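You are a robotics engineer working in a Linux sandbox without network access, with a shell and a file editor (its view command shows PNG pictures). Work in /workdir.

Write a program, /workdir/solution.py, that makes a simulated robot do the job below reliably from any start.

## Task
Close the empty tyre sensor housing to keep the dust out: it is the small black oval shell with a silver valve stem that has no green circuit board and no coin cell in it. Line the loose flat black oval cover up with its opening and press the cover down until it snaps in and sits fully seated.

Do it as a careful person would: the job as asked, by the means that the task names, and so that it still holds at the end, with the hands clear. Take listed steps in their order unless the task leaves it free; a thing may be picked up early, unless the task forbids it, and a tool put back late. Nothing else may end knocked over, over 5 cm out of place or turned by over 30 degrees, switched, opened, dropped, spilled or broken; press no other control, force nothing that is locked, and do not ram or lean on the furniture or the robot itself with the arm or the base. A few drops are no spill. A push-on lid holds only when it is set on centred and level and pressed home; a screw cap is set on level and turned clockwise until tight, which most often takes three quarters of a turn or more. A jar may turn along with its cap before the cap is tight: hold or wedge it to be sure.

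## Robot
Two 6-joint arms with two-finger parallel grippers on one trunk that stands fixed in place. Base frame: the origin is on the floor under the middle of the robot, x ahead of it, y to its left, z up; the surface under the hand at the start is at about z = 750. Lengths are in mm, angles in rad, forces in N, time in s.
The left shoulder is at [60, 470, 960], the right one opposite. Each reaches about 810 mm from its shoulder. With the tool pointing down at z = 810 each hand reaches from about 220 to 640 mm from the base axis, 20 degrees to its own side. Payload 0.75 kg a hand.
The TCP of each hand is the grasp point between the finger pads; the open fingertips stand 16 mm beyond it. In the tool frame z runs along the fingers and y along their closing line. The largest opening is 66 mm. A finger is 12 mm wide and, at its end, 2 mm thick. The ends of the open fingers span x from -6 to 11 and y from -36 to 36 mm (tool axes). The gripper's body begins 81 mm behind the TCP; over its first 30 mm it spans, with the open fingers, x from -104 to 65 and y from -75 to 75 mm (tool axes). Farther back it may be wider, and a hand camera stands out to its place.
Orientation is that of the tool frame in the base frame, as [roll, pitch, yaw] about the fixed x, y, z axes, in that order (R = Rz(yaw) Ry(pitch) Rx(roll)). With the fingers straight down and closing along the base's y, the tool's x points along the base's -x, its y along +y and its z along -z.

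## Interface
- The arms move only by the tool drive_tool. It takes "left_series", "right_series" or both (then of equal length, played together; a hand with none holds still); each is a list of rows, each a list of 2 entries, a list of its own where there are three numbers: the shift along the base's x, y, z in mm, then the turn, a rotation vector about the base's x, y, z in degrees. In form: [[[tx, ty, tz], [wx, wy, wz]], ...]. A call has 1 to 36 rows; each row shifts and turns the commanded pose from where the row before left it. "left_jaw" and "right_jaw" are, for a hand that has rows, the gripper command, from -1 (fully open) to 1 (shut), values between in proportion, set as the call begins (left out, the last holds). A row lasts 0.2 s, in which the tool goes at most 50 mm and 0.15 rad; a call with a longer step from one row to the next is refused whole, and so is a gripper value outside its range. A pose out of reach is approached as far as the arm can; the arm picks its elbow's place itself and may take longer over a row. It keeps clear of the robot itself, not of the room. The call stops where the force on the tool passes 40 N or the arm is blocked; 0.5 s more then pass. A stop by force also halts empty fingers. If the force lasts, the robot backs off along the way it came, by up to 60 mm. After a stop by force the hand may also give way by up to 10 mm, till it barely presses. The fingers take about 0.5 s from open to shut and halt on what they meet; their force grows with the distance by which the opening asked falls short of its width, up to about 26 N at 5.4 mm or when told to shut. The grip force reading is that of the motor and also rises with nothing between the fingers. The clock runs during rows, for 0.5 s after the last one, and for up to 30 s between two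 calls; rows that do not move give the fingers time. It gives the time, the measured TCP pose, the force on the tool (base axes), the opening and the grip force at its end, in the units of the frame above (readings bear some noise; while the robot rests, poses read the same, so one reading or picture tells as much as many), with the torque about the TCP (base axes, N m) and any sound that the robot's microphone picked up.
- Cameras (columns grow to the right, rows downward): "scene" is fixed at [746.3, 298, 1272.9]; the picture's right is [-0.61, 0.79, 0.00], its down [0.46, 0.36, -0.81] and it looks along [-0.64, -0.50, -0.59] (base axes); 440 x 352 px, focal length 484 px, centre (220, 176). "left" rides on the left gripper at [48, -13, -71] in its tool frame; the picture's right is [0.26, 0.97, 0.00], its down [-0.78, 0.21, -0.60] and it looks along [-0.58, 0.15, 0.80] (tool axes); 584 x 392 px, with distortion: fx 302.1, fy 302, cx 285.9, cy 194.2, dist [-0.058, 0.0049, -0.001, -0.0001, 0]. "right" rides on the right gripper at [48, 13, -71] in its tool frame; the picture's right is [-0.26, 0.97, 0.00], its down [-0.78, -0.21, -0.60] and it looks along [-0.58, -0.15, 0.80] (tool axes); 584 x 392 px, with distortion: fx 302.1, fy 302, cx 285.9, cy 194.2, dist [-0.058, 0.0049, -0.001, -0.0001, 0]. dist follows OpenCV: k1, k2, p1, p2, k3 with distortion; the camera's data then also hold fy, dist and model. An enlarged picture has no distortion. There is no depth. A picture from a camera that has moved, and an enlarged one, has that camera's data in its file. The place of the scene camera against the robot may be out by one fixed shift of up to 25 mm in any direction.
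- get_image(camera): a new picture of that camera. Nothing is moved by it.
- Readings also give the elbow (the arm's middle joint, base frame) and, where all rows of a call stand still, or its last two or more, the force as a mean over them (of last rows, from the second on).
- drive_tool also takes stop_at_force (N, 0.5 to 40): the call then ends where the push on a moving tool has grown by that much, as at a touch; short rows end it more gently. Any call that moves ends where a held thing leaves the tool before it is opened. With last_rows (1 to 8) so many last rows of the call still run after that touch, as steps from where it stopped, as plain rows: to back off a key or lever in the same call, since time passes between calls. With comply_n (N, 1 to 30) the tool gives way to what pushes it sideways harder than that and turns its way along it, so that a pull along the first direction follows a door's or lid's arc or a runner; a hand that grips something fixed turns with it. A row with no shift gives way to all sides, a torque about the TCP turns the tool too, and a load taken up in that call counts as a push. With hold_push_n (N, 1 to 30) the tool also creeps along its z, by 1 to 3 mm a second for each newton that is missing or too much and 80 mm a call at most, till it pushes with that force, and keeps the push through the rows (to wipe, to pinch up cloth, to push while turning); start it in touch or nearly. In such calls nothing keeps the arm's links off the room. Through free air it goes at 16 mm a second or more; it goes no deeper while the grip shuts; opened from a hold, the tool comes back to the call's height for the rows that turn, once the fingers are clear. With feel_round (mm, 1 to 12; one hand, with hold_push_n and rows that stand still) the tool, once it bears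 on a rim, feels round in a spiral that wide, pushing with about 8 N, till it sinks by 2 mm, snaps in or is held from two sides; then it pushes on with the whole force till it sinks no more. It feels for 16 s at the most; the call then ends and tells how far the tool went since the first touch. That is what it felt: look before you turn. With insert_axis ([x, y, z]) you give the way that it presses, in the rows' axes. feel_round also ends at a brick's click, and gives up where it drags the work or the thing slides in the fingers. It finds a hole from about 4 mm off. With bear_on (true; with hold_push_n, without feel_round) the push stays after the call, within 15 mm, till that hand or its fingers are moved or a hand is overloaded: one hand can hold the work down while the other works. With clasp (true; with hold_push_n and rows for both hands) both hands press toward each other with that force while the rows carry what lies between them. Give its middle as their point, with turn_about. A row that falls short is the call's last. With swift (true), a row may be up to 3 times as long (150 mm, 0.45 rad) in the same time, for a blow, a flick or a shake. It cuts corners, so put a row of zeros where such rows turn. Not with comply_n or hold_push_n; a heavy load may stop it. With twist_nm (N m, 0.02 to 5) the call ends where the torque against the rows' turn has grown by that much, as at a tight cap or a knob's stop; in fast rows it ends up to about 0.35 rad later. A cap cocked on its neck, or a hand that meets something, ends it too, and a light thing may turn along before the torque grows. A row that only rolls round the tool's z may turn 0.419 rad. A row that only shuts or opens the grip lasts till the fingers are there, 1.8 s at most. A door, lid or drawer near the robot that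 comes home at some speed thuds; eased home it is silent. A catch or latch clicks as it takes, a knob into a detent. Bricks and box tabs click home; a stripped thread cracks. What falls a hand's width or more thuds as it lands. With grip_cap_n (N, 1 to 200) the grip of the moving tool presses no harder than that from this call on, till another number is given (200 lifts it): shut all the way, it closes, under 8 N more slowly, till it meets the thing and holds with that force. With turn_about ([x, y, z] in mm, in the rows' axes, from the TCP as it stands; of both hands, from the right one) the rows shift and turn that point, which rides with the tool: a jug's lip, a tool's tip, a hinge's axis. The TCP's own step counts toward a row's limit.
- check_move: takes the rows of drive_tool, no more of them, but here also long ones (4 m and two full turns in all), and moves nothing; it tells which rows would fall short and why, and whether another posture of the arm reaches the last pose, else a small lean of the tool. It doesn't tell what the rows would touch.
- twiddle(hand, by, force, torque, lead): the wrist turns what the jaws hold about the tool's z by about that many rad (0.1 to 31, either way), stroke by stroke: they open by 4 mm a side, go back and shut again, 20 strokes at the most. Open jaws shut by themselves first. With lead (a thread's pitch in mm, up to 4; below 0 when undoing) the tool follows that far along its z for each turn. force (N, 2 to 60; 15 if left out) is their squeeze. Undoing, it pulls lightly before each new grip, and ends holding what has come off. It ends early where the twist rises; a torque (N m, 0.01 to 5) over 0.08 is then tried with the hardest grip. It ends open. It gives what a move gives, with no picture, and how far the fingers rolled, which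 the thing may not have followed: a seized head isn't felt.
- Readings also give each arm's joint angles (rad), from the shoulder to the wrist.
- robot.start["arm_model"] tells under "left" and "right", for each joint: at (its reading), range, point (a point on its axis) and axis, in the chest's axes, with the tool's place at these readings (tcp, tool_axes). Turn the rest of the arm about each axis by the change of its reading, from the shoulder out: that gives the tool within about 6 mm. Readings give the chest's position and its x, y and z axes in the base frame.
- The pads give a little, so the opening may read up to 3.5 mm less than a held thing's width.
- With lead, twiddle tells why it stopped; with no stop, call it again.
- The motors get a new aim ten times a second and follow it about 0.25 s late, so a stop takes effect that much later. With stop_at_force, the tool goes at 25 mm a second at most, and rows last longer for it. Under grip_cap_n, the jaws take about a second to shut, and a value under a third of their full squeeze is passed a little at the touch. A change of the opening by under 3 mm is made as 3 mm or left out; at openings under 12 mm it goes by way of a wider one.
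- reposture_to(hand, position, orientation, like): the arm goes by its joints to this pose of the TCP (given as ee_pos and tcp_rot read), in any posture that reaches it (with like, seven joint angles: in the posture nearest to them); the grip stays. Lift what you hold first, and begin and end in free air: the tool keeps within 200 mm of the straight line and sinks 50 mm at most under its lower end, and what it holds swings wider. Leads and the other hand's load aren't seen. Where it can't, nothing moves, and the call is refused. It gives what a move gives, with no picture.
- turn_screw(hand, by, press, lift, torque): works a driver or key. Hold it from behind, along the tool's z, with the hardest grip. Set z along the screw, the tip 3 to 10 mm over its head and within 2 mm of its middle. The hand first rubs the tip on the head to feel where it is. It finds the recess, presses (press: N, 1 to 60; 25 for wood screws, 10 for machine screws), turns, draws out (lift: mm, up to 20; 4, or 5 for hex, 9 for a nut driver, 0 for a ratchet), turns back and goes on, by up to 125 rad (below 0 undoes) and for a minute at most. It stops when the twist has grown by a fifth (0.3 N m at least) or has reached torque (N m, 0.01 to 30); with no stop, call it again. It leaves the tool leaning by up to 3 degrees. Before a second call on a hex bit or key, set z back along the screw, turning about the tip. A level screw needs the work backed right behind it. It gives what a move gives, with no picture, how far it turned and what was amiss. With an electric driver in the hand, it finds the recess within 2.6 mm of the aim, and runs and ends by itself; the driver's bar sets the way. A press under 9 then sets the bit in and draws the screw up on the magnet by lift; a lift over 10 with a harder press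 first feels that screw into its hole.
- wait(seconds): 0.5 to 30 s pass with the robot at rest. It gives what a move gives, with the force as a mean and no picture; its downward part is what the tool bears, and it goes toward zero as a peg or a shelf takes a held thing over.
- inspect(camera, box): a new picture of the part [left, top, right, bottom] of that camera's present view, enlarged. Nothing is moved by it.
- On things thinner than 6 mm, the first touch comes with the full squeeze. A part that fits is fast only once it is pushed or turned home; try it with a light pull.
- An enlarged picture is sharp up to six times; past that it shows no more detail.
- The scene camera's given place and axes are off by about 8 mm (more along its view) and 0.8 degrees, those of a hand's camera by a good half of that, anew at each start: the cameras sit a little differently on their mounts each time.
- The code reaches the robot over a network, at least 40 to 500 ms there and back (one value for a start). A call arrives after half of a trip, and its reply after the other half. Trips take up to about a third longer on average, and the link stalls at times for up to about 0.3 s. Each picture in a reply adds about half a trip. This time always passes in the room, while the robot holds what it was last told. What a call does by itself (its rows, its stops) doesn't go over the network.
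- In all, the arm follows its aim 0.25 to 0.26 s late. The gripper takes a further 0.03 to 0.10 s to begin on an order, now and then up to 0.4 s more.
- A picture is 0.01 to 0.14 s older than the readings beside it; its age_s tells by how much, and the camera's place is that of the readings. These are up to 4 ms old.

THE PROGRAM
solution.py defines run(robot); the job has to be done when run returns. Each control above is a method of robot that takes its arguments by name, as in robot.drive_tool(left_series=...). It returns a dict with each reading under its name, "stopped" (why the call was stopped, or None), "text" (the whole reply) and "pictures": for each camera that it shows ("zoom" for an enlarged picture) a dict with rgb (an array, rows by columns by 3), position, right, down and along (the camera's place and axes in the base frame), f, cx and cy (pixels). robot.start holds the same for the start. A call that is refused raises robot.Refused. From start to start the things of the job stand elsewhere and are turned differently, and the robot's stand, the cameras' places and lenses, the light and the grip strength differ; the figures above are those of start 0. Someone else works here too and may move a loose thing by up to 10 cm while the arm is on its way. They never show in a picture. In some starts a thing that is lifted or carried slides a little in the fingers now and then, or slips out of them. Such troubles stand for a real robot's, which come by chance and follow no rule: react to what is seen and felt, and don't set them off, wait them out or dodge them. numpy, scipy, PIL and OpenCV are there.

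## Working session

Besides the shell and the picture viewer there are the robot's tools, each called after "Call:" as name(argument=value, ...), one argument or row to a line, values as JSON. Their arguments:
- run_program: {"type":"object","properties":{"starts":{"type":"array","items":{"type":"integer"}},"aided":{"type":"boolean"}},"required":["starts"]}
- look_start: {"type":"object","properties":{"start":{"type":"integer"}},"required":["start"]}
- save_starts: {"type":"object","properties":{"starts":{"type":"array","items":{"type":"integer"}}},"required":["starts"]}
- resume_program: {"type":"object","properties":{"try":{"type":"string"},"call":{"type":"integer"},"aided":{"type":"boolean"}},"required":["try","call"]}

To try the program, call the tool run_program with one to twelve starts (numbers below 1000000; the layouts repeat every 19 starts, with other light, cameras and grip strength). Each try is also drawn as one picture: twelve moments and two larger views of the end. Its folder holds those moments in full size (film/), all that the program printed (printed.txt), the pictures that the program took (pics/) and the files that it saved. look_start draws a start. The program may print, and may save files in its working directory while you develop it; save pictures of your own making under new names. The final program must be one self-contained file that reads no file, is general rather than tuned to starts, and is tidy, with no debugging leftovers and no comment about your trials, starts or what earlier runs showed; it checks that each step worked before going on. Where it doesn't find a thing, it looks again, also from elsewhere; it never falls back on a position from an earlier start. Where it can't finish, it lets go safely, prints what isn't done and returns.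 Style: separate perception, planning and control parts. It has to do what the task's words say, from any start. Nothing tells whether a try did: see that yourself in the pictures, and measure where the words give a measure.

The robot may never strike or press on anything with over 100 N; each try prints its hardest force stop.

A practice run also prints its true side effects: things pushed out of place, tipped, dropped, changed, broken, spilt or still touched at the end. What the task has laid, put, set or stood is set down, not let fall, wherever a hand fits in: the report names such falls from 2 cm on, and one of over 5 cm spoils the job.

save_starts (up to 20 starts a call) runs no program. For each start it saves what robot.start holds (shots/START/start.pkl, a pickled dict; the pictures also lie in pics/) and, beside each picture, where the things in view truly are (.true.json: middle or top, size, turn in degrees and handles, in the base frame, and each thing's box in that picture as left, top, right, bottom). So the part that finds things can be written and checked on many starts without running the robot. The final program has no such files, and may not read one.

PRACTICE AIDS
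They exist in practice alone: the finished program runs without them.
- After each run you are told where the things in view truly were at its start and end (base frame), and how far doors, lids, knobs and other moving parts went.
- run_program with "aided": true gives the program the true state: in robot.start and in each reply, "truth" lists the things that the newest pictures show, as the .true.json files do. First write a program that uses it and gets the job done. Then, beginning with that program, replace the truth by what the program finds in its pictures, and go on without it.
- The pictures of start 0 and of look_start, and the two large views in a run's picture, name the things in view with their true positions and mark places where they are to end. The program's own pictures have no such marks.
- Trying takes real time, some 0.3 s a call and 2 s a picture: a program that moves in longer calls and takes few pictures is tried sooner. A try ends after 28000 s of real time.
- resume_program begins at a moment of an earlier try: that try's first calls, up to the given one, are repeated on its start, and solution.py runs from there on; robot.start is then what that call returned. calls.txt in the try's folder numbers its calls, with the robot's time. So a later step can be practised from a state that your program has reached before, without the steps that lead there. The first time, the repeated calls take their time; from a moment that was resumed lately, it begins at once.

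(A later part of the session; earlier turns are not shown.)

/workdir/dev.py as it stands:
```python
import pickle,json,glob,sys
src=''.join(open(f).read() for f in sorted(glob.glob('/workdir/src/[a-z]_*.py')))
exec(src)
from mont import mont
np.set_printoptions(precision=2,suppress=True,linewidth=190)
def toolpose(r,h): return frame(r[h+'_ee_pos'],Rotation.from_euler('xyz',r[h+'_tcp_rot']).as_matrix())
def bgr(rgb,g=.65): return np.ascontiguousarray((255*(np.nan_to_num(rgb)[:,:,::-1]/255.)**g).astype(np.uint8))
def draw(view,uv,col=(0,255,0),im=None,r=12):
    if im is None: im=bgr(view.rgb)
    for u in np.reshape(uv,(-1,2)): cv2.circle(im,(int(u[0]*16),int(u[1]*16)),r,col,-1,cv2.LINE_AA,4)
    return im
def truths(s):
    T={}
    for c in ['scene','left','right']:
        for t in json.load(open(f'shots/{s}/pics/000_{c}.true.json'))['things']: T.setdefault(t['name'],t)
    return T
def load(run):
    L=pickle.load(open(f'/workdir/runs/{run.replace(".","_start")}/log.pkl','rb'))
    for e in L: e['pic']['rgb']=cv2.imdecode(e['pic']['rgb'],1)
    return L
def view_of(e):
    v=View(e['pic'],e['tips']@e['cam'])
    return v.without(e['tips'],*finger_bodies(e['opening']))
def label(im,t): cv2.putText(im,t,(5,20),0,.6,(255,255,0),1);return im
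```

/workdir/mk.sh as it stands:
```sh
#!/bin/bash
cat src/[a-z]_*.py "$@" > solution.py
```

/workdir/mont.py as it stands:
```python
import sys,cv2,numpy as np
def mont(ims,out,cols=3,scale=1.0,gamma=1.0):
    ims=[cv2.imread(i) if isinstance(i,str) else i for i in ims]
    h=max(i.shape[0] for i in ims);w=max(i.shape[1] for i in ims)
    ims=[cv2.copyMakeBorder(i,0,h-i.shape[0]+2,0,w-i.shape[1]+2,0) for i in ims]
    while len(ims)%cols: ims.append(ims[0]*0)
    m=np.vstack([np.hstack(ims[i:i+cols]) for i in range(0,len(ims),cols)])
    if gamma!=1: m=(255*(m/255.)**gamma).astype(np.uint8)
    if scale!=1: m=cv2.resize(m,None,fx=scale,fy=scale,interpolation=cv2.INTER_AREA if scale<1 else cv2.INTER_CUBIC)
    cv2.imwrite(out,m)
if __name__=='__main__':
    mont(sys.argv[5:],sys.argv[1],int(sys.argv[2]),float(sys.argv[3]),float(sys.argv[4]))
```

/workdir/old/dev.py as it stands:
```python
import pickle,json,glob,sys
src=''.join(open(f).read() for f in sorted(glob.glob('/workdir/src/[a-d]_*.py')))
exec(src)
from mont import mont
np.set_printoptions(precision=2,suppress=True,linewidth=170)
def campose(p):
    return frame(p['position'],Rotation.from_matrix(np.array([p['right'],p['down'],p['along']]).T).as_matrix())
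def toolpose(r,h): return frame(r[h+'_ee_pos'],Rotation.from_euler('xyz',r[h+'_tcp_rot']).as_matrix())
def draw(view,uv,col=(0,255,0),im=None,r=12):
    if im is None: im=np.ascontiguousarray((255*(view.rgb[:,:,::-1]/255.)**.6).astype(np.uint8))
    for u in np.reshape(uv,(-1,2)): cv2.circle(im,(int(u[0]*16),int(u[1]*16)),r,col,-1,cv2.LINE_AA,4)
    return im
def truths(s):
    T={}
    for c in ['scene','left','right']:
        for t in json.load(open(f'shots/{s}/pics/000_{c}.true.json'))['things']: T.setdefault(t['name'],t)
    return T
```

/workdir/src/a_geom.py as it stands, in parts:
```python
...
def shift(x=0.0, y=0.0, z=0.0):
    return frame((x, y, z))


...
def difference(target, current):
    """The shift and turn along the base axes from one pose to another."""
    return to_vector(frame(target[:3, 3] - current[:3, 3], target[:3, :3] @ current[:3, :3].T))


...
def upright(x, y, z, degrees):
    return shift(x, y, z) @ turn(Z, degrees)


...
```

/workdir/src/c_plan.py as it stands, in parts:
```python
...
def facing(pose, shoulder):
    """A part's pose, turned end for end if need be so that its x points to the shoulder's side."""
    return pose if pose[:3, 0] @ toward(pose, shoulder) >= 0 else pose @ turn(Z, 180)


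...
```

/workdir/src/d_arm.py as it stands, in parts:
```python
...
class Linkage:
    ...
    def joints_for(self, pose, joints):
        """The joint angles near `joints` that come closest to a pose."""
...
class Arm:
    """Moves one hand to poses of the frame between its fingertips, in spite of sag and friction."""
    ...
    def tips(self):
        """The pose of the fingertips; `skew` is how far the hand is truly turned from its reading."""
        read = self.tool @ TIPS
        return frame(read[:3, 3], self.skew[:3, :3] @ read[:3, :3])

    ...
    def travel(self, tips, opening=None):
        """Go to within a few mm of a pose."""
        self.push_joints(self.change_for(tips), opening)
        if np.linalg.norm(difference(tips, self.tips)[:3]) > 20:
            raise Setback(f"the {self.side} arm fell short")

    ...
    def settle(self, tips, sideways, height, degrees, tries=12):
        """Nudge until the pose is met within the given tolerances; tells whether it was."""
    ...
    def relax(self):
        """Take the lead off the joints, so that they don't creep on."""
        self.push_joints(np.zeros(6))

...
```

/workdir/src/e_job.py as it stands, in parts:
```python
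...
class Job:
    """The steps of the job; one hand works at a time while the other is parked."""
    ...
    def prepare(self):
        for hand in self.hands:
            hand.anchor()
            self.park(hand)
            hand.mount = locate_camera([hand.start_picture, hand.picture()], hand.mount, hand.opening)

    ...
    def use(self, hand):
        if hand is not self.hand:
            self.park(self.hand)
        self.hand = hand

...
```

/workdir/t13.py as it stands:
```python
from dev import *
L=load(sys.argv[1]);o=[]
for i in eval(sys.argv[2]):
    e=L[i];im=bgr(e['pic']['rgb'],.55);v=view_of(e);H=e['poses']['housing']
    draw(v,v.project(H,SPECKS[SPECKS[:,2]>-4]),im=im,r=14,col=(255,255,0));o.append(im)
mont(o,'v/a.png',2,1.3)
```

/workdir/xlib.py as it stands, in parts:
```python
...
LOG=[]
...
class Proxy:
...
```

```bash
cd /workdir; cat runs/030_start*/printed.txt; cut -c1-190 runs/030_start2/dbg.txt | grep -v "travel\|scan<" | tail -75
```

```text
True
Setback('the cover would not line up')
True
[13] c37 l measure_hold<take< cove 0.99 rel [-16.92  -0.23   2.21  -0.15   0.3    0.9 ] abs [399.1 100.3 779.2] 90.5 [0.1 0.3]
      truth r cover [336.0, 29.0, 786.0] -90.0 1 [784.0, 787.0]
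[14] c40 l measure_hold<put_d cove 1.00 rel [-16.74  -0.28   2.56   0.27   0.27   0.77] abs [335.2  29.9 787.9] 90.3 [0.5 0.1]
    touch moved [  0.01   0.9  -10.7    0.     0.    -0.11] z 751.79 [1.04, -1.4, 8.31]
    grip 40 -> 40.0 [0.47 0.07 0.19]
    withdraw 36 [ 0.3  -0.88 33.21  0.06 -0.    0.  ]
      truth r cover [335.0, 29.0, 751.0] -91.0 0 [750.0, 753.0]
[15] c51 r overlook hous 73/87 rel [ -51.46   -3.28  -93.44    3.58    3.06 -179.6 ] abs [403.7 -22.8 756.2] 93.3 [-1.2  2.7]
[16] c53 r overlook<pick_up cove 0.99 rel [ -41.52    6.31 -107.35    0.8     4.33 -179.81] abs [341.6  23.7 749. ] 90.0 [-2.6  1.3]
[17] c55 r pick_up cove 0.97 rel [-17.79   0.67 -43.41  -0.75   0.04 179.81] abs [337.5  27.2 751.1] 90.0 [0.2 0.3]
[18] c57 r pick_up cove 0.95 rel [ -16.56    0.15  -18.41    0.77    0.51 -179.68] abs [337.7  27.1 752.2] 90.0 [-0.1  0.8]
    settle True [ 0.25  0.55 -0.    0.1  -0.02 -0.1 ]
[19] c61 r pick_up cove 0.97 rel [ -17.26    0.29   -6.68    0.17    0.   -179.98] abs [337.7  27.4 752.6] 90.1 [0.  0.2]
    touch moved [ 0.03 -0.13 -5.29 -0.11 -0.11  0.01] z 750.35 [-2.43, -5.29, 8.45]
[20] c64 r pick_up cove 0.97 rel [ -18.86    0.65    1.69   -0.86    0.02 -179.99] abs [337.6  27.6 751.9] 90.2 [-0.  -0.1]
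    grip 0 -> 28.4 [-4.41  0.57 -0.29]
    grip 0 -> 28.3 [-0.07  0.    0.1 ]
    grip 0 -> 28.3 [0. 0. 0.]
    grip 0 -> 27.5 [0.53 0.4  0.1 ]
    withdraw 28 [ 1.24  1.41 27.46  0.4  -0.22 -0.19]
      truth r cover [333.0, 32.0, 779.0] -94.0 1 [778.0, 781.0]
[21] c75 r measure_hold<take< cove 1.00 rel [-19.66   1.72   2.37   0.24   0.54  -4.28] abs [335.8  30.8 780. ] -93.7 [0.1 0.4]
      truth r cover [397.0, 18.0, 790.0] -87.0 1 [788.0, 792.0]
[22] c78 r line_up hous 52/58 rel [ 14.62  -1.27 -29.07   0.52   1.37 176.03] abs [401.  -18.  759.2] 93.4 [ 0.8 -0.1]
      truth r cover [397.0, 13.0, 784.0] -87.0 0 [783.0, 786.0]
[23] c80 r line_up cove 1.00 rel [-20.22   1.74   2.39   0.14  -0.4   -4.18] abs [399.2  11.8 784.7] -86.2 [ 0.  -0.9]
   slid 0.12 1.0
      truth r cover [397.0, 13.0, 784.0] -87.0 0 [782.0, 786.0]
[24] c81 r line_up hous 54/62 rel [  9.59   0.13 -23.4    0.37  -0.15 175.54] abs [401.6 -18.2 759.1] 93.5 [0.1 0.3]
      truth r cover [397.0, -7.0, 769.0] -87.0 1 [767.0, 772.0]
[25] c83 r watch<descend<line cove 1.00 rel [-20.1    1.74   2.32   0.22   0.14  -4.02] abs [399.4  -8.2 770.2] -86.1 [-0.3 -1.2]
   slid 0.18 1.0
[25] c83 r watch<descend<line hous ncc 0.54/0.22 d [ 0.51 -0.2 ] rel [-10.75   2.94  -9.01   1.98  -0.79 175.56] abs [401.8 -17.5 759.1] 93.5 [0. 0.]
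      truth r cover [399.0, -15.0, 769.0] -87.0 1 [768.0, 771.0]
[26] c85 r watch<descend<line cove 1.00 rel [-20.11   1.73   2.31   0.18   0.09  -4.07] abs [401.  -16.8 769.8] -86.4 [-0.3 -0.5]
   slid 0.17 1.0
[26] c85 r watch<descend<line hous ncc 0.49/0.28 d [-0.53  0.35] rel [-18.89   2.1   -8.39   0.93  -0.76 175.81] abs [401.5 -18.1 759.1] 93.5 [0. 0.]
    settle False [-0.33  0.06 -1.38  0.06 -0.02  0.1 ]
      truth r cover [400.0, -16.0, 769.0] -87.0 0 [767.0, 770.0]
[27] c93 r watch<descend<line cove 1.00 rel [-20.11   1.67   2.29   0.2    0.15  -4.07] abs [401.9 -17.5 769.2] -86.3 [-0.1 -0.4]
   slid 0.22 1.0
[27] c93 r watch<descend<line hous ncc 0.54/0.08 d [-0.13  0.17] rel [-19.57   1.04  -7.79   0.91  -0.4  175.7 ] abs [401.3 -18.2 759.1] 93.5 [0. 0.]
   misalignment 0.2412594840558171 0.7243631329243089
      truth housing [418.0, -15.0, 763.0] -88.0 0 [750.0, 776.0]
      truth housing [418.0, -16.0, 763.0] -86.0 0 [750.0, 776.0]
      truth housing [417.0, -16.0, 763.0] -86.0 0 [750.0, 776.0]
    settle False [ 0.97  0.23  1.32  0.09 -0.25  0.1 ]
      truth housing [418.0, -15.0, 763.0] -87.0 0 [750.0, 776.0]
      truth r cover [399.0, -16.0, 764.0] -87.0 0 [762.0, 766.0]
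[28] c101 r watch<descend<line cove 1.00 rel [-20.17   1.6    2.25   0.25   0.09  -4.08] abs [400.5 -16.7 764.2] -86.4 [-0.  -0.3]
   slid 0.28 1.0
[28] c101 r watch<descend<line hous ncc 0.28/0.12 d [1.39 0.54] rel [-20.01   1.75  -2.84   0.56  -0.42 175.82] abs [400.7 -16.9 759.1] 93.5 [0. 0.]
   misalignment 0.31937792910748186 0.07486186016053895
    grip 39 -> 39.4 [-0.13 -0.19  0.09]
      truth r cover [399.0, -16.0, 762.0] -87.0 0 [761.0, 764.0]
[29] c104 r inspect cove 0.68 rel [-20.69   1.83  -0.33   0.07  -0.77  -4.82] abs [400.6 -16.4 761.7] -87.2 [-0.3 -1.1]
[29] c104 r inspect hous ncc 0.48/0.23 d [-0.1  -0.11] rel [-20.07   2.02  -2.95   0.48  -0.6  175.82] abs [400.8 -17.  759.1] 93.5 [0. 0.]
   INSPECT [-0.63 -0.21  2.61 -0.28 -1.1  -0.64] 0.675
    settle True [ 0.18 -0.13 -0.22 -0.03 -0.28 -0.04]
      truth housing [418.0, -14.0, 763.0] -87.0 0 [750.0, 776.0]
    touch moved [ 1.08  1.18 -5.13  0.31 -0.27  0.05] z 763.18 [1.99, 3.08, 8.26]
    press_harder 3 moved [ 0.01  0.03 -0.21  0.11 -0.1  -0.23] z 762.97 [0.0, -0.9, 12.1]
    press_harder 3 moved [ 0.  -0.1  0.1  0.   0.   0. ] z 763.07 [-0.1, -0.6, 12.9]
    press_harder 3 moved [-0.03 -0.   -0.1  -0.01  0.11  0.  ] z 762.97 [-0.1, -0.6, 15.9]
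   call 114 drive_tool ['heard: snap'] None
    press_harder 3 moved [-0.3 -0.4 -1.1  0.   0.   0. ] z 761.87 [10.8, 14.2, 19.2]
    press_harder 3 moved [ 0.03  0.03 -0.01  0.12 -0.11 -0.  ] z 761.86 [14.5, 19.6, 22.1]
    press_harder -15 moved [-0.14 -0.04  0.21 -0.12  0.11 -0.11] z 762.07 [-10.1, -12.8, 5.8]
      truth housing [418.0, -15.0, 763.0] -87.0 0 [750.0, 776.0]
    withdraw 15 [ 1.29 -0.94 13.32 -0.15 -0.3   0.12]
      truth housing [421.0, -17.0, 763.0] -87.0 0 [750.0, 776.0]
      truth r cover [402.0, -17.0, 761.0] -87.0 0 [759.0, 762.0]
[30] c120 r inspect cove 0.38 rel [-13.49   3.26  -7.26   0.09   0.21  -0.28] abs [403.7 -18.6 760.6] -86.9 [0. 0.]
[30] c120 r inspect hous ncc 0.26/0.19 d [-1.9  -0.67] rel [ -13.36    1.1    -8.8    -0.29    0.08 -179.88] abs [401.6 -18.8 759.1] 93.5 [0. 0.]
   INSPECT [-0.13  2.16  1.54  0.04  0.03 -0.4 ] 0.375
```

```bash
cd /workdir; cut -c1-170 runs/030_start22/dbg.txt | grep -v "scan<\|pick_up\|watch<descend<line cove\|truth r cover\|grip " | sed -n 28,130p
```

```text
    travel r [353.  -0. 759.] -97 err [-1.4 -2.4 -1.6 -0.5  0.3 -0.2]
    touch moved [-0.21 -0.98 -5.77 -0.29  0.1   0.21] z 751.18 [-7.97, -13.29, 7.9]
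    withdraw 27 [ 0.07  0.47 22.97  0.26 -0.2   0.19]
[16] c62 r measure_hold<take< cove 1.00 rel [-20.01   1.65   2.37   0.63   0.64  -4.56] abs [353.3  17.2 776.7] -101.0 [-0.   0.5]
    travel r [ 349. -115.  786.] -96 err [-1.  -1.  -2.8  0.   0.2  0.1]
    travel r [ 390. -115.  786.] 148 err [-0.4  2.7  3.1  0.1 -0.2 -0. ]
[17] c65 r line_up hous 58/62 rel [  9.51  -7.65 -27.8    0.41  -0.92 174.67] abs [ 385.6 -100.   761.5] -37.0 [0.3 0.3]
    travel r [ 392. -105.  782.] 148 err [ 1.4 -0.5  0.7  0.2 -0.1  0.2]
[18] c67 r line_up cove 1.00 rel [-20.2    1.67   2.36   0.62   0.15  -4.33] abs [ 409.6 -117.6  784.6] 143.4 [-0.2 -0.5]
   slid 0.15 1.0
[19] c68 r line_up hous 58/61 rel [ 10.4    0.11 -20.81   0.51  -1.45 175.24] abs [384.5 -99.5 761.8] -37.0 [-0.2  0.3]
    travel r [378. -95. 778.] 148 err [ 1.3  0.4 -0.6 -0.2 -0.2  0.2]
   slid 0.15 1.0
[20] c70 r watch<descend<line hous ncc 0.72/0.26 d [ 0.09 -2.96] rel [ -7.12   4.94 -15.67   0.49  -0.84 175.24] abs [ 382.9 -101.9  761.7] -37.0 [0. 0.]
    travel r [367. -90. 772.] 148 err [-0.3 -1.2 -2.4 -0.2  0.3 -0.2]
   slid 0.18 1.0
[21] c72 r watch<descend<line hous ncc 0.66/0.28 d [ 0.83 -1.92] rel [-20.42   2.42  -7.73   1.16  -0.42 175.65] abs [ 382.4 -104.   761.7] -37.0 [0. 0.]
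    settle False [ 1.2   1.2   1.16  0.17 -0.2   0.04]
      truth housing [376.0, -117.0, 763.0] 153.0 0 [750.0, 776.0]
   slid 0.19 1.0
[22] c80 r watch<descend<line hous ncc 0.53/0.19 d [ 0.54 -1.12] rel [-20.83   0.72  -5.07   0.9   -0.41 175.48] abs [ 382.2 -105.2  761.7] -37.0 [0. 0.]
   misalignment 0.6672659228021871 1.044971054205732
    settle True [-0.21  0.06 -0.62  0.11  0.04  0.04]
      truth housing [375.0, -117.0, 763.0] 153.0 0 [750.0, 776.0]
   slid 0.23 1.0
[23] c84 r watch<descend<line hous ncc 0.67/0.12 d [-0.65 -0.67] rel [-19.66   1.5   -4.84   1.17  -0.56 175.36] abs [ 381.2 -105.3  761.7] -37.0 [0. 0.]
   misalignment 0.4623238487926642 0.20256716768615768
    settle True [-0.1   0.01 -0.34  0.06 -0.07 -0.07]
      truth housing [375.0, -118.0, 763.0] 153.0 0 [750.0, 776.0]
   slid 0.24 1.0
[24] c89 r watch<descend<line hous ncc 0.62/0.16 d [ 0.35 -0.79] rel [-20.49   1.92  -4.56   1.    -0.48 175.36] abs [ 381.  -106.2  761.7] -37.0 [0. 0.]
   misalignment 0.42322578845409 0.22740327158345142
      truth housing [375.0, -119.0, 763.0] 153.0 0 [750.0, 776.0]
    settle False [ 0.62  0.82  0.77  0.23 -0.11 -0.07]
   slid 0.3 1.0
[25] c97 r watch<descend<line hous ncc 0.63/0.14 d [ 0.56 -1.55] rel [-20.42   2.41  -3.26   0.91  -0.66 175.36] abs [ 380.6 -107.7  761.7] -37.0 [0. 0.]
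   misalignment 0.41106410241212643 0.7229257789597862
      truth housing [375.0, -119.0, 763.0] 154.0 0 [750.0, 776.0]
      truth housing [375.0, -120.0, 763.0] 154.0 0 [750.0, 776.0]
      truth housing [374.0, -120.0, 763.0] 154.0 0 [750.0, 776.0]
    settle False [ 0.53  0.43  0.47  0.19 -0.08 -0.07]
   slid 0.36 1.0
[26] c105 r watch<descend<line hous ncc 0.62/0.22 d [-0.17 -1.66] rel [-19.96   2.5   -3.77   0.91  -0.66 175.36] abs [ 379.4 -109.   761.7] -37.0 [0. 0.]
   misalignment 0.04273148044813979 0.8421649461896502
      truth housing [374.0, -120.0, 763.0] 155.0 0 [750.0, 776.0]
      truth housing [373.0, -122.0, 763.0] 156.0 0 [750.0, 776.0]
    settle False [ 0.72  0.44  0.17  0.28 -0.14 -0.07]
   slid 0.44 1.0
    travel r [363. -97. 782.] 148 err [ 0.6  0.8 -0.5  0.2 -0.   0.2]
    travel r [ 386. -114.  782.] 148 err [-0.1 -1.9  0.8  0.2  0.   0.1]
[28] c116 r line_up cove 1.00 rel [-20.35   1.5    2.37   0.61  -0.09  -3.82] abs [ 402.  -127.8  784.9] 143.8 [-0.2 -0.9]
   slid 0.54 1.0
[29] c117 r measure_hold<line_ cove 0.90 rel [-20.1    1.46   2.68   0.91  -0.16  -3.7 ] abs [ 401.9 -127.6  785.2] 143.9 [ 0.1 -0.9]
    travel r [ 386. -114.  782.] 147 err [-0.1  0.6  1.1 -0.1 -0.1 -0.1]
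[30] c119 r line_up hous 60/61 rel [  7.78  -3.02 -21.79  -0.14  -1.28 179.32] abs [ 381.1 -105.9  761.3] -34.1 [ 0.1 -0.3]
    travel r [ 374. -101.  778.] 150 err [ 0.6  0.5  0.5  0.   0.1 -0.2]
   slid 0.05 1.0
[31] c121 r watch<descend<line hous ncc 0.71/0.19 d [-0.45 -2.79] rel [ -7.2    4.45 -16.7   -0.13  -1.33 176.52] abs [ 379.1 -107.9  761.3] -34.1 [0. 0.]
    travel r [363. -96. 772.] 150 err [-0.8 -0.3 -1.2 -0.2  0.1  0.3]
   slid 0.03 1.0
[32] c123 r watch<descend<line hous ncc 0.63/0.24 d [ 0.69 -2.12] rel [-21.18   3.24  -9.08  -0.29  -1.1  176.  ] abs [ 378.5 -110.1  761.3] -34.1 [0. 0.]
    settle True [ 0.18  0.03 -0.57  0.32 -0.03 -0.  ]
   slid 0.02 1.0
[33] c128 r watch<descend<line hous ncc 0.66/0.04 d [0.11 0.04] rel [-19.57   2.52  -6.93  -0.65  -1.41 176.34] abs [ 378.6 -110.1  761.3] -34.1 [0. 0.]
   misalignment 0.39929848265956025 0.9651059110778093
    settle True [-0.02  0.18 -0.39 -0.11  0.03 -0.06]
   slid 0.1 1.0
[34] c131 r watch<descend<line hous ncc 0.65/0.17 d [ 0.01 -0.01] rel [-20.06   1.3   -4.75  -0.02  -1.47 176.23] abs [ 378.6 -110.1  761.3] -34.1 [0. 0.]
   misalignment 0.05770735489869594 0.3019234376160896
      truth housing [374.0, -123.0, 763.0] 156.0 0 [750.0, 776.0]
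      truth housing [373.0, -124.0, 763.0] 156.0 0 [750.0, 776.0]
    settle False [ 0.89 -0.72  0.11 -0.06 -0.   -0.06]
   slid 0.05 0.9761904761904762
[35] c139 r watch<descend<line hous ncc 0.63/0.23 d [ 0.96 -1.76] rel [-21.78   3.69  -4.36  -0.29  -1.4  176.29] abs [ 378.4 -112.1  761.3] -34.1 [0. 0.]
   misalignment 1.834595709919256 2.014724641559215
      truth housing [373.0, -125.0, 763.0] 157.0 0 [750.0, 776.0]
    settle False [-0.78 -0.11 -0.19 -0.04 -0.08 -0.  ]
   slid 0.1 1.0
[36] c147 r watch<descend<line hous ncc 0.64/0.17 d [ 0.22 -1.11] rel [-19.46   3.12  -4.55  -0.21  -1.51 176.52] abs [ 378.  -113.2  761.3] -34.1 [0. 0.]
   misalignment 0.5246917440680932 1.6911281059931216
      truth housing [373.0, -126.0, 763.0] 156.0 0 [750.0, 776.0]
    settle False [-0.26  0.36 -0.08  0.06  0.    0.17]
   slid 0.11 1.0
[37] c155 r watch<descend<line hous ncc 0.61/0.18 d [ 1.09 -1.32] rel [-21.03   2.5   -4.28  -0.3   -1.33 176.46] abs [ 378.1 -114.9  761.3] -34.1 [0. 0.]
   misalignment 1.0053177061961378 0.9672532675689298
      truth housing [373.0, -127.0, 763.0] 157.0 0 [750.0, 776.0]
    settle False [-0.53 -0.63 -0.47  0.02  0.15 -0.  ]
   slid 0.14 1.0
[38] c163 r watch<descend<line hous ncc 0.64/0.16 d [-0.2  -0.68] rel [-19.59   2.88  -4.79  -0.46  -1.4  176.23] abs [ 377.6 -115.3  761.3] -34.1 [0. 0.]
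   misalignment 0.38847830723057086 1.3636230206811337
      truth housing [372.0, -128.0, 763.0] 157.0 0 [750.0, 776.0]
    settle False [-0.34  0.62 -0.18  0.06 -0.    0.11]
   slid 0.12 1.0
[39] c171 r watch<descend<line hous ncc 0.63/0.15 d [-0.39 -1.34] rel [-18.77   3.58  -4.57  -0.47  -1.59 176.4 ] abs [ 376.5 -116.2  761.3] -34.1 [0. 0.]
   misalignment 1.1667650157669982 2.1330960646206765
      truth housing [372.0, -129.0, 763.0] 158.0 0 [750.0, 776.0]
      truth housing [372.0, -130.0, 763.0] 158.0 0 [750.0, 776.0]
      truth housing [372.0, -129.0, 763.0] 160.0 0 [750.0, 776.0]
      truth housing [372.0, -129.0, 763.0] 159.0 0 [750.0, 776.0]
    settle True [ 0.06 -0.16  0.43  0.03  0.14 -0.12]
   slid 0.17 1.0
[40] c178 r watch<descend<line hous ncc 0.26/0.12 d [ 0.13 -1.9 ] rel [-19.83   3.79  -4.21  -0.64  -1.4  176.22] abs [ 375.6 -117.9  761.3] -34.1 [0. 0.]
   misalignment 0.07450393989745407 2.271362831713123
```

```bash
cd /workdir; cut -c1-170 runs/030_start22/dbg.txt | grep -v "scan<\|pick_up\|watch<descend<line cove\|truth r cover\|grip " | tail -42; python3 t13.py 030.22 33,34,37,40
```

```text
   slid 0.17 1.0
[54] c231 r line_up hous 52/55 rel [ 13.31   0.28 -20.32   0.77  -0.4  176.17] abs [ 378.1 -111.3  761.7] -30.2 [0.  0.1]
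    travel r [ 374. -109.  778.] 153 err [ 0.9 -0.5 -2.7 -0.1  0.  -0.2]
   slid 0.18 1.0
[55] c233 r watch<descend<line hous ncc 0.66/0.20 d [ 0.18 -2.83] rel [ -4.39   3.32 -13.68   1.27  -0.08 176.63] abs [ 376.8 -113.9  761.6] -30.2 [0. 0.]
    travel r [ 362. -105.  772.] 153 err [-0.4 -0.4  0.2 -0.1  0.3 -0.2]
   slid 0.19 1.0
[56] c235 r watch<descend<line hous ncc 0.67/0.21 d [ 0.46 -2.03] rel [-17.96   2.73 -10.33   1.71   0.02 176.63] abs [ 376.2 -115.9  761.6] -30.2 [0. 0.]
    settle False [-0.98  0.68  1.52  0.13  0.3  -0.19]
   slid 0.24 1.0
[57] c243 r watch<descend<line hous ncc 0.70/0.16 d [ 0.34 -0.11] rel [-16.49   1.29  -4.77   0.67  -0.31 176.17] abs [ 376.4 -116.2  761.6] -30.2 [0. 0.]
   misalignment 0.774446404518983 0.21410240585712204
      truth housing [372.0, -129.0, 763.0] 160.0 0 [750.0, 776.0]
    settle False [-0.29  0.05 -0.02 -0.05  0.07 -0.07]
   slid 0.35 1.0
[58] c251 r watch<descend<line hous ncc 0.66/0.19 d [-0.03  0.02] rel [-17.07   1.3   -4.31   1.19  -0.23 176.4 ] abs [ 376.4 -116.1  761.6] -30.2 [0. 0.]
   misalignment 0.2309013656673642 0.0683753498790146
      truth housing [372.0, -131.0, 763.0] 164.0 0 [750.0, 776.0]
[59] c254 r inspect cove 0.70 rel [-16.28   3.32  -2.01   0.36   0.68   1.45] abs [ 374.9 -117.6  764.1] 154.8 [ 0.1 -0.1]
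[59] c254 r inspect hous ncc 0.17/0.16 d [-1.9  -1.27] rel [-15.03   2.51  -4.52   1.29  -0.32 176.4 ] abs [ 374.1 -116.3  761.6] -30.2 [0. 0.]
   INSPECT [-1.34  0.73  2.49  0.12 -0.14  5.04] 0.7
    travel r [ 362. -107.  776.] 153 err [-0.4 -0.9 -1.7 -0.4  0.2  0. ]
    travel r [ 374. -116.  780.] 150 err [ 0.4 -0.2  0.5  0.2 -0.   0.3]
    settle True [-0.3  -0.2  -1.05 -0.08  0.1   0.05]
    travel r [ 374. -116.  771.] 150 err [ 0.  -0.1 -0.1  0.   0.   0. ]
    touch moved [ 0.36  0.25 -5.31  0.19 -0.24  0.06] z 765.27 [2.49, 2.21, 8.34]
    press_harder 3 moved [ 0.  -0.1  0.   0.   0.   0. ] z 765.27 [-1.6, -1.0, 10.0]
    press_harder 3 moved [ 0.  -0.1 -0.1  0.   0.   0. ] z 765.17 [3.3, 3.3, 13.1]
    press_harder 3 moved [-0.12 -0.14 -0.2  -0.02  0.02  0.4 ] z 764.97 [2.6, 3.4, 16.4]
    press_harder 3 moved [-0.08 -0.25 -0.22 -0.18 -0.09  0.  ] z 764.75 [1.0, 1.8, 17.3]
   call 265 drive_tool ['heard: snap'] None
    press_harder 3 moved [ 0.21 -0.14 -0.91 -0.16 -0.04  0.  ] z 763.84 [-0.1, 0.2, 20.9]
    press_harder 3 moved [ 0.  -0.1 -0.1  0.   0.   0. ] z 763.74 [5.8, 6.2, 24.6]
    press_harder -18 moved [-0.36  0.16  0.63  0.19  0.22 -0.06] z 764.37 [-5.8, -6.2, 5.3]
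      truth housing [372.0, -132.0, 763.0] 164.0 0 [750.0, 776.0]
    withdraw 15 [-1.81  0.32 13.94  0.1   0.41  0.05]
    travel r [ 360. -108.  774.] 150 err [-2.  -0.8 -0.8 -0.1  0.3  0. ]
[60] c271 r inspect cove 0.67 rel [-19.35   0.39  -9.68  -0.25  -0.09   5.28] abs [ 374.4 -118.9  763. ] 155.1 [-0.1 -0.3]
[60] c271 r inspect hous ncc 0.16/0.13 d [ 0.34 -1.07] rel [-18.15  -0.69 -11.1    0.38   0.36 180.  ] abs [ 373.9 -117.4  761.6] -30.2 [0. 0.]
   INSPECT [-1.21  1.07  1.42 -0.04 -0.34  5.28] 0.66875
    travel r [ 358. -109.  860.] 150 err [-0.2  0.4 -1.9 -0.1 -0.1 -0.1]
    travel r [ 250. -380.  950.] 180 err [ 1.6  0.   6.2  0.5 -1.2 -0. ]
```

View /workdir/v/a.png

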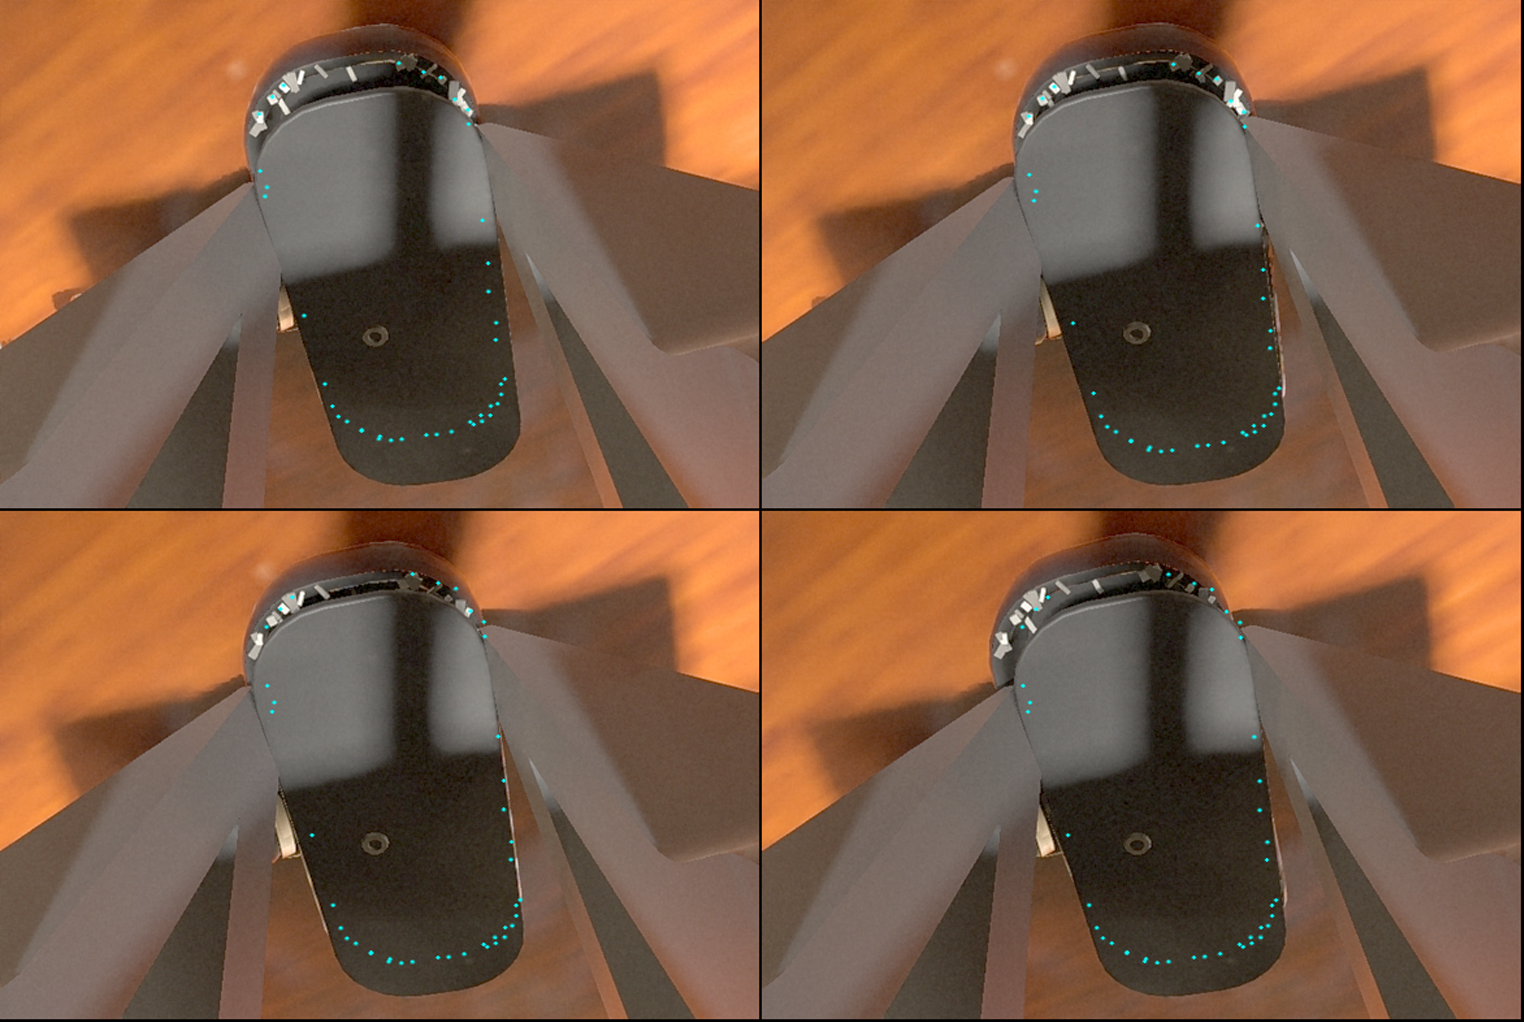

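```bash
cd /workdir; cat >> xlib.py <<'EOF'
STEPS=[]
_pj=Arm.push_joints
def push_joints(self,change,*a,**k):
    q0=self.joints.copy();t0=self.tips;_pj(self,change,*a,**k)
    STEPS.append(dict(side=self.side,q0=q0,change=change.copy(),qc=self.linkage.joints_for(self.command,self.joints),q=self.joints.copy(),who=_i.stack(0)[1].function,call=self.robot.calls,move=difference(self.tips,t0),z=self.tips[2,3]))
Arm.push_joints=push_joints
def dump(): pickle.dump(LOG,open('log.pkl','wb'));pickle.dump(STEPS,open('steps.pkl','wb'))
EOF
cat > x4.py <<'EOF'
def run(robot):
  robot=Proxy(robot);rng=np.random.default_rng(1)
  try:
    j=Job(robot);j.prepare()
    for h,pts in((j.hands[0],[(350,100),(400,0)]),(j.hands[1],[(367,-90),(400,-10)])):
      j.use(h)
      for x,y in pts:
        g=facing(upright(x,y,830,0),h.shoulder)
        h.travel(shift(z=60)@g);h.travel(g)
        for k in range(5):
            h.settle(g@shift(*rng.uniform(-2,2,3)),.25,.9,.35,6);h.relax()
  except Exception as e: print(traceback.format_exc())
  finally: dump()
EOF
./mk.sh xlib.py x4.py
cat > t18.py <<'EOF'
from dev import *
S=pickle.load(open(f'runs/{sys.argv[1].replace(".","_start")}/steps.pkl','rb'))
a,b=eval(sys.argv[2])
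for s in S[a:b]:
    print(s['side'][0],s['who'][:6].ljust(6),' | '.join(f"{s['change'][k]*1e3:6.1f} got {(s['q']-s['q0'])[k]*1e3:6.1f} lead {(s['qc']-s['q'])[k]*1e3:5.1f}" for k in (0,1,2,4)),s['move'][:3].round(1))
EOF
```

```text
(no output)
```

Call:
run_program(
  starts=[22],
  aided=true,
)

```text
start 22: the program ran to its end; ended at 168 s after 140 calls; force stops 0; side effects: none; picture: runs/031_start22/film.png
truly, at the start (base frame, mm): empty sensor housing middle [376.0, -116.0, 763.0], turned 152.0 degrees; sensor cover middle [400.0, 100.0, 751.0], turned -90.0 degrees; spares box lid middle [620.0, 176.0, 898.0], turned to -0.0 degrees (shut 0.0, open 150.0); valve nut middle [367.0, -126.0, 764.0], turned to 0.0 degrees (shut 0.0, open 720.0); spares box middle [622.0, 184.0, 825.0], turned -21.0 degrees; thread spool middle [664.0, 168.0, 774.0], turned -90.0 degrees; nail brush middle [490.0, 430.0, 767.0], turned -115.0 degrees; zip bag flap middle [626.0, -56.0, 752.0], turned to -0.0 degrees (shut 0.0, open 120.0); zip bag middle [637.0, -70.0, 753.0], turned -90.0 degrees; old coin cell middle [600.0, -156.0, 753.0], turned -77.0 degrees; old coin cell middle [696.0, -13.0, 755.0], turned -83.0 degrees; new coin cell middle [649.0, -85.0, 753.0], turned 28.0 degrees; sensor board middle [606.0, -181.0, 753.0], turned -77.0 degrees; open tyre sensor middle [716.0, -24.0, 763.0], turned -83.0 degrees; sensor board middle [699.0, -38.0, 755.0], turned -83.0 degrees; valve nut middle [730.0, -28.0, 765.0], turned to 0.0 degrees (shut 0.0, open 720.0)
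truly, at the end (base frame, mm): empty sensor housing middle [376.0, -116.0, 763.0], turned 152.0 degrees; sensor cover middle [400.0, 100.0, 751.0], turned -90.0 degrees; valve nut middle [367.0, -126.0, 764.0], turned to 0.0 degrees (shut 0.0, open 720.0); zip bag flap middle [626.0, -56.0, 752.0], turned to -0.0 degrees (shut 0.0, open 120.0); zip bag middle [637.0, -70.0, 753.0], turned -90.0 degrees; new coin cell middle [649.0, -85.0, 753.0], turned 28.0 degrees; lamp switch middle [283.0, 586.0, 786.0], slid to 12.0 (shut 0.0, open 12.0); spares box lid middle [620.0, 176.0, 898.0], turned to -0.0 degrees (shut 0.0, open 150.0); spares box middle [622.0, 184.0, 825.0], turned -21.0 degrees; old coin cell middle [696.0, -13.0, 755.0], turned -83.0 degrees; sensor board middle [699.0, -38.0, 755.0], turned -83.0 degrees; nail brush middle [490.0, 430.0, 767.0], turned -115.0 degrees; zip bag flap middle [666.0, -157.0, 752.0], turned to -0.0 degrees (shut 0.0, open 120.0); open tyre sensor middle [716.0, -24.0, 763.0], turned -83.0 degrees; new coin cell middle [684.0, -137.0, 755.0], turned -66.0 degrees; zip bag middle [699.0, -123.0, 755.0], turned -90.0 degrees
truly, parts that move: spares box lid turns from 0 (shut) to 150 (open) degrees: -0 at the start, -0 to -0 on the way, -0 at the end; valve nut turns from 0 (shut) to 720 (open) degrees: 0 at the start, 0 to 0 on the way, 0 at the end; zip bag flap turns from 0 (shut) to 120 (open) degrees: -0 at the start, -0 to -0 on the way, -0 at the end; valve nut turns from 0 (shut) to 720 (open) degrees: 0 at the start, 0 to 0 on the way, 0 at the end; valve nut turns from 0 (shut) to 720 (open) degrees: 0 at the start, 0 to 0 on the way, 0 at the end; zip bag flap turns from 0 (shut) to 120 (open) degrees: -0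 at the start, -0 to -0 on the way, -0 at the end; zip bag flap turns from 0 (shut) to 120 (open) degrees: -0 at the start, -0 to -0 on the way, -0 at the end; lamp switch slides from 0 (shut) to 12 (open) mm: 12 at the start, 12 to 12 on the way, 12 at the end
```

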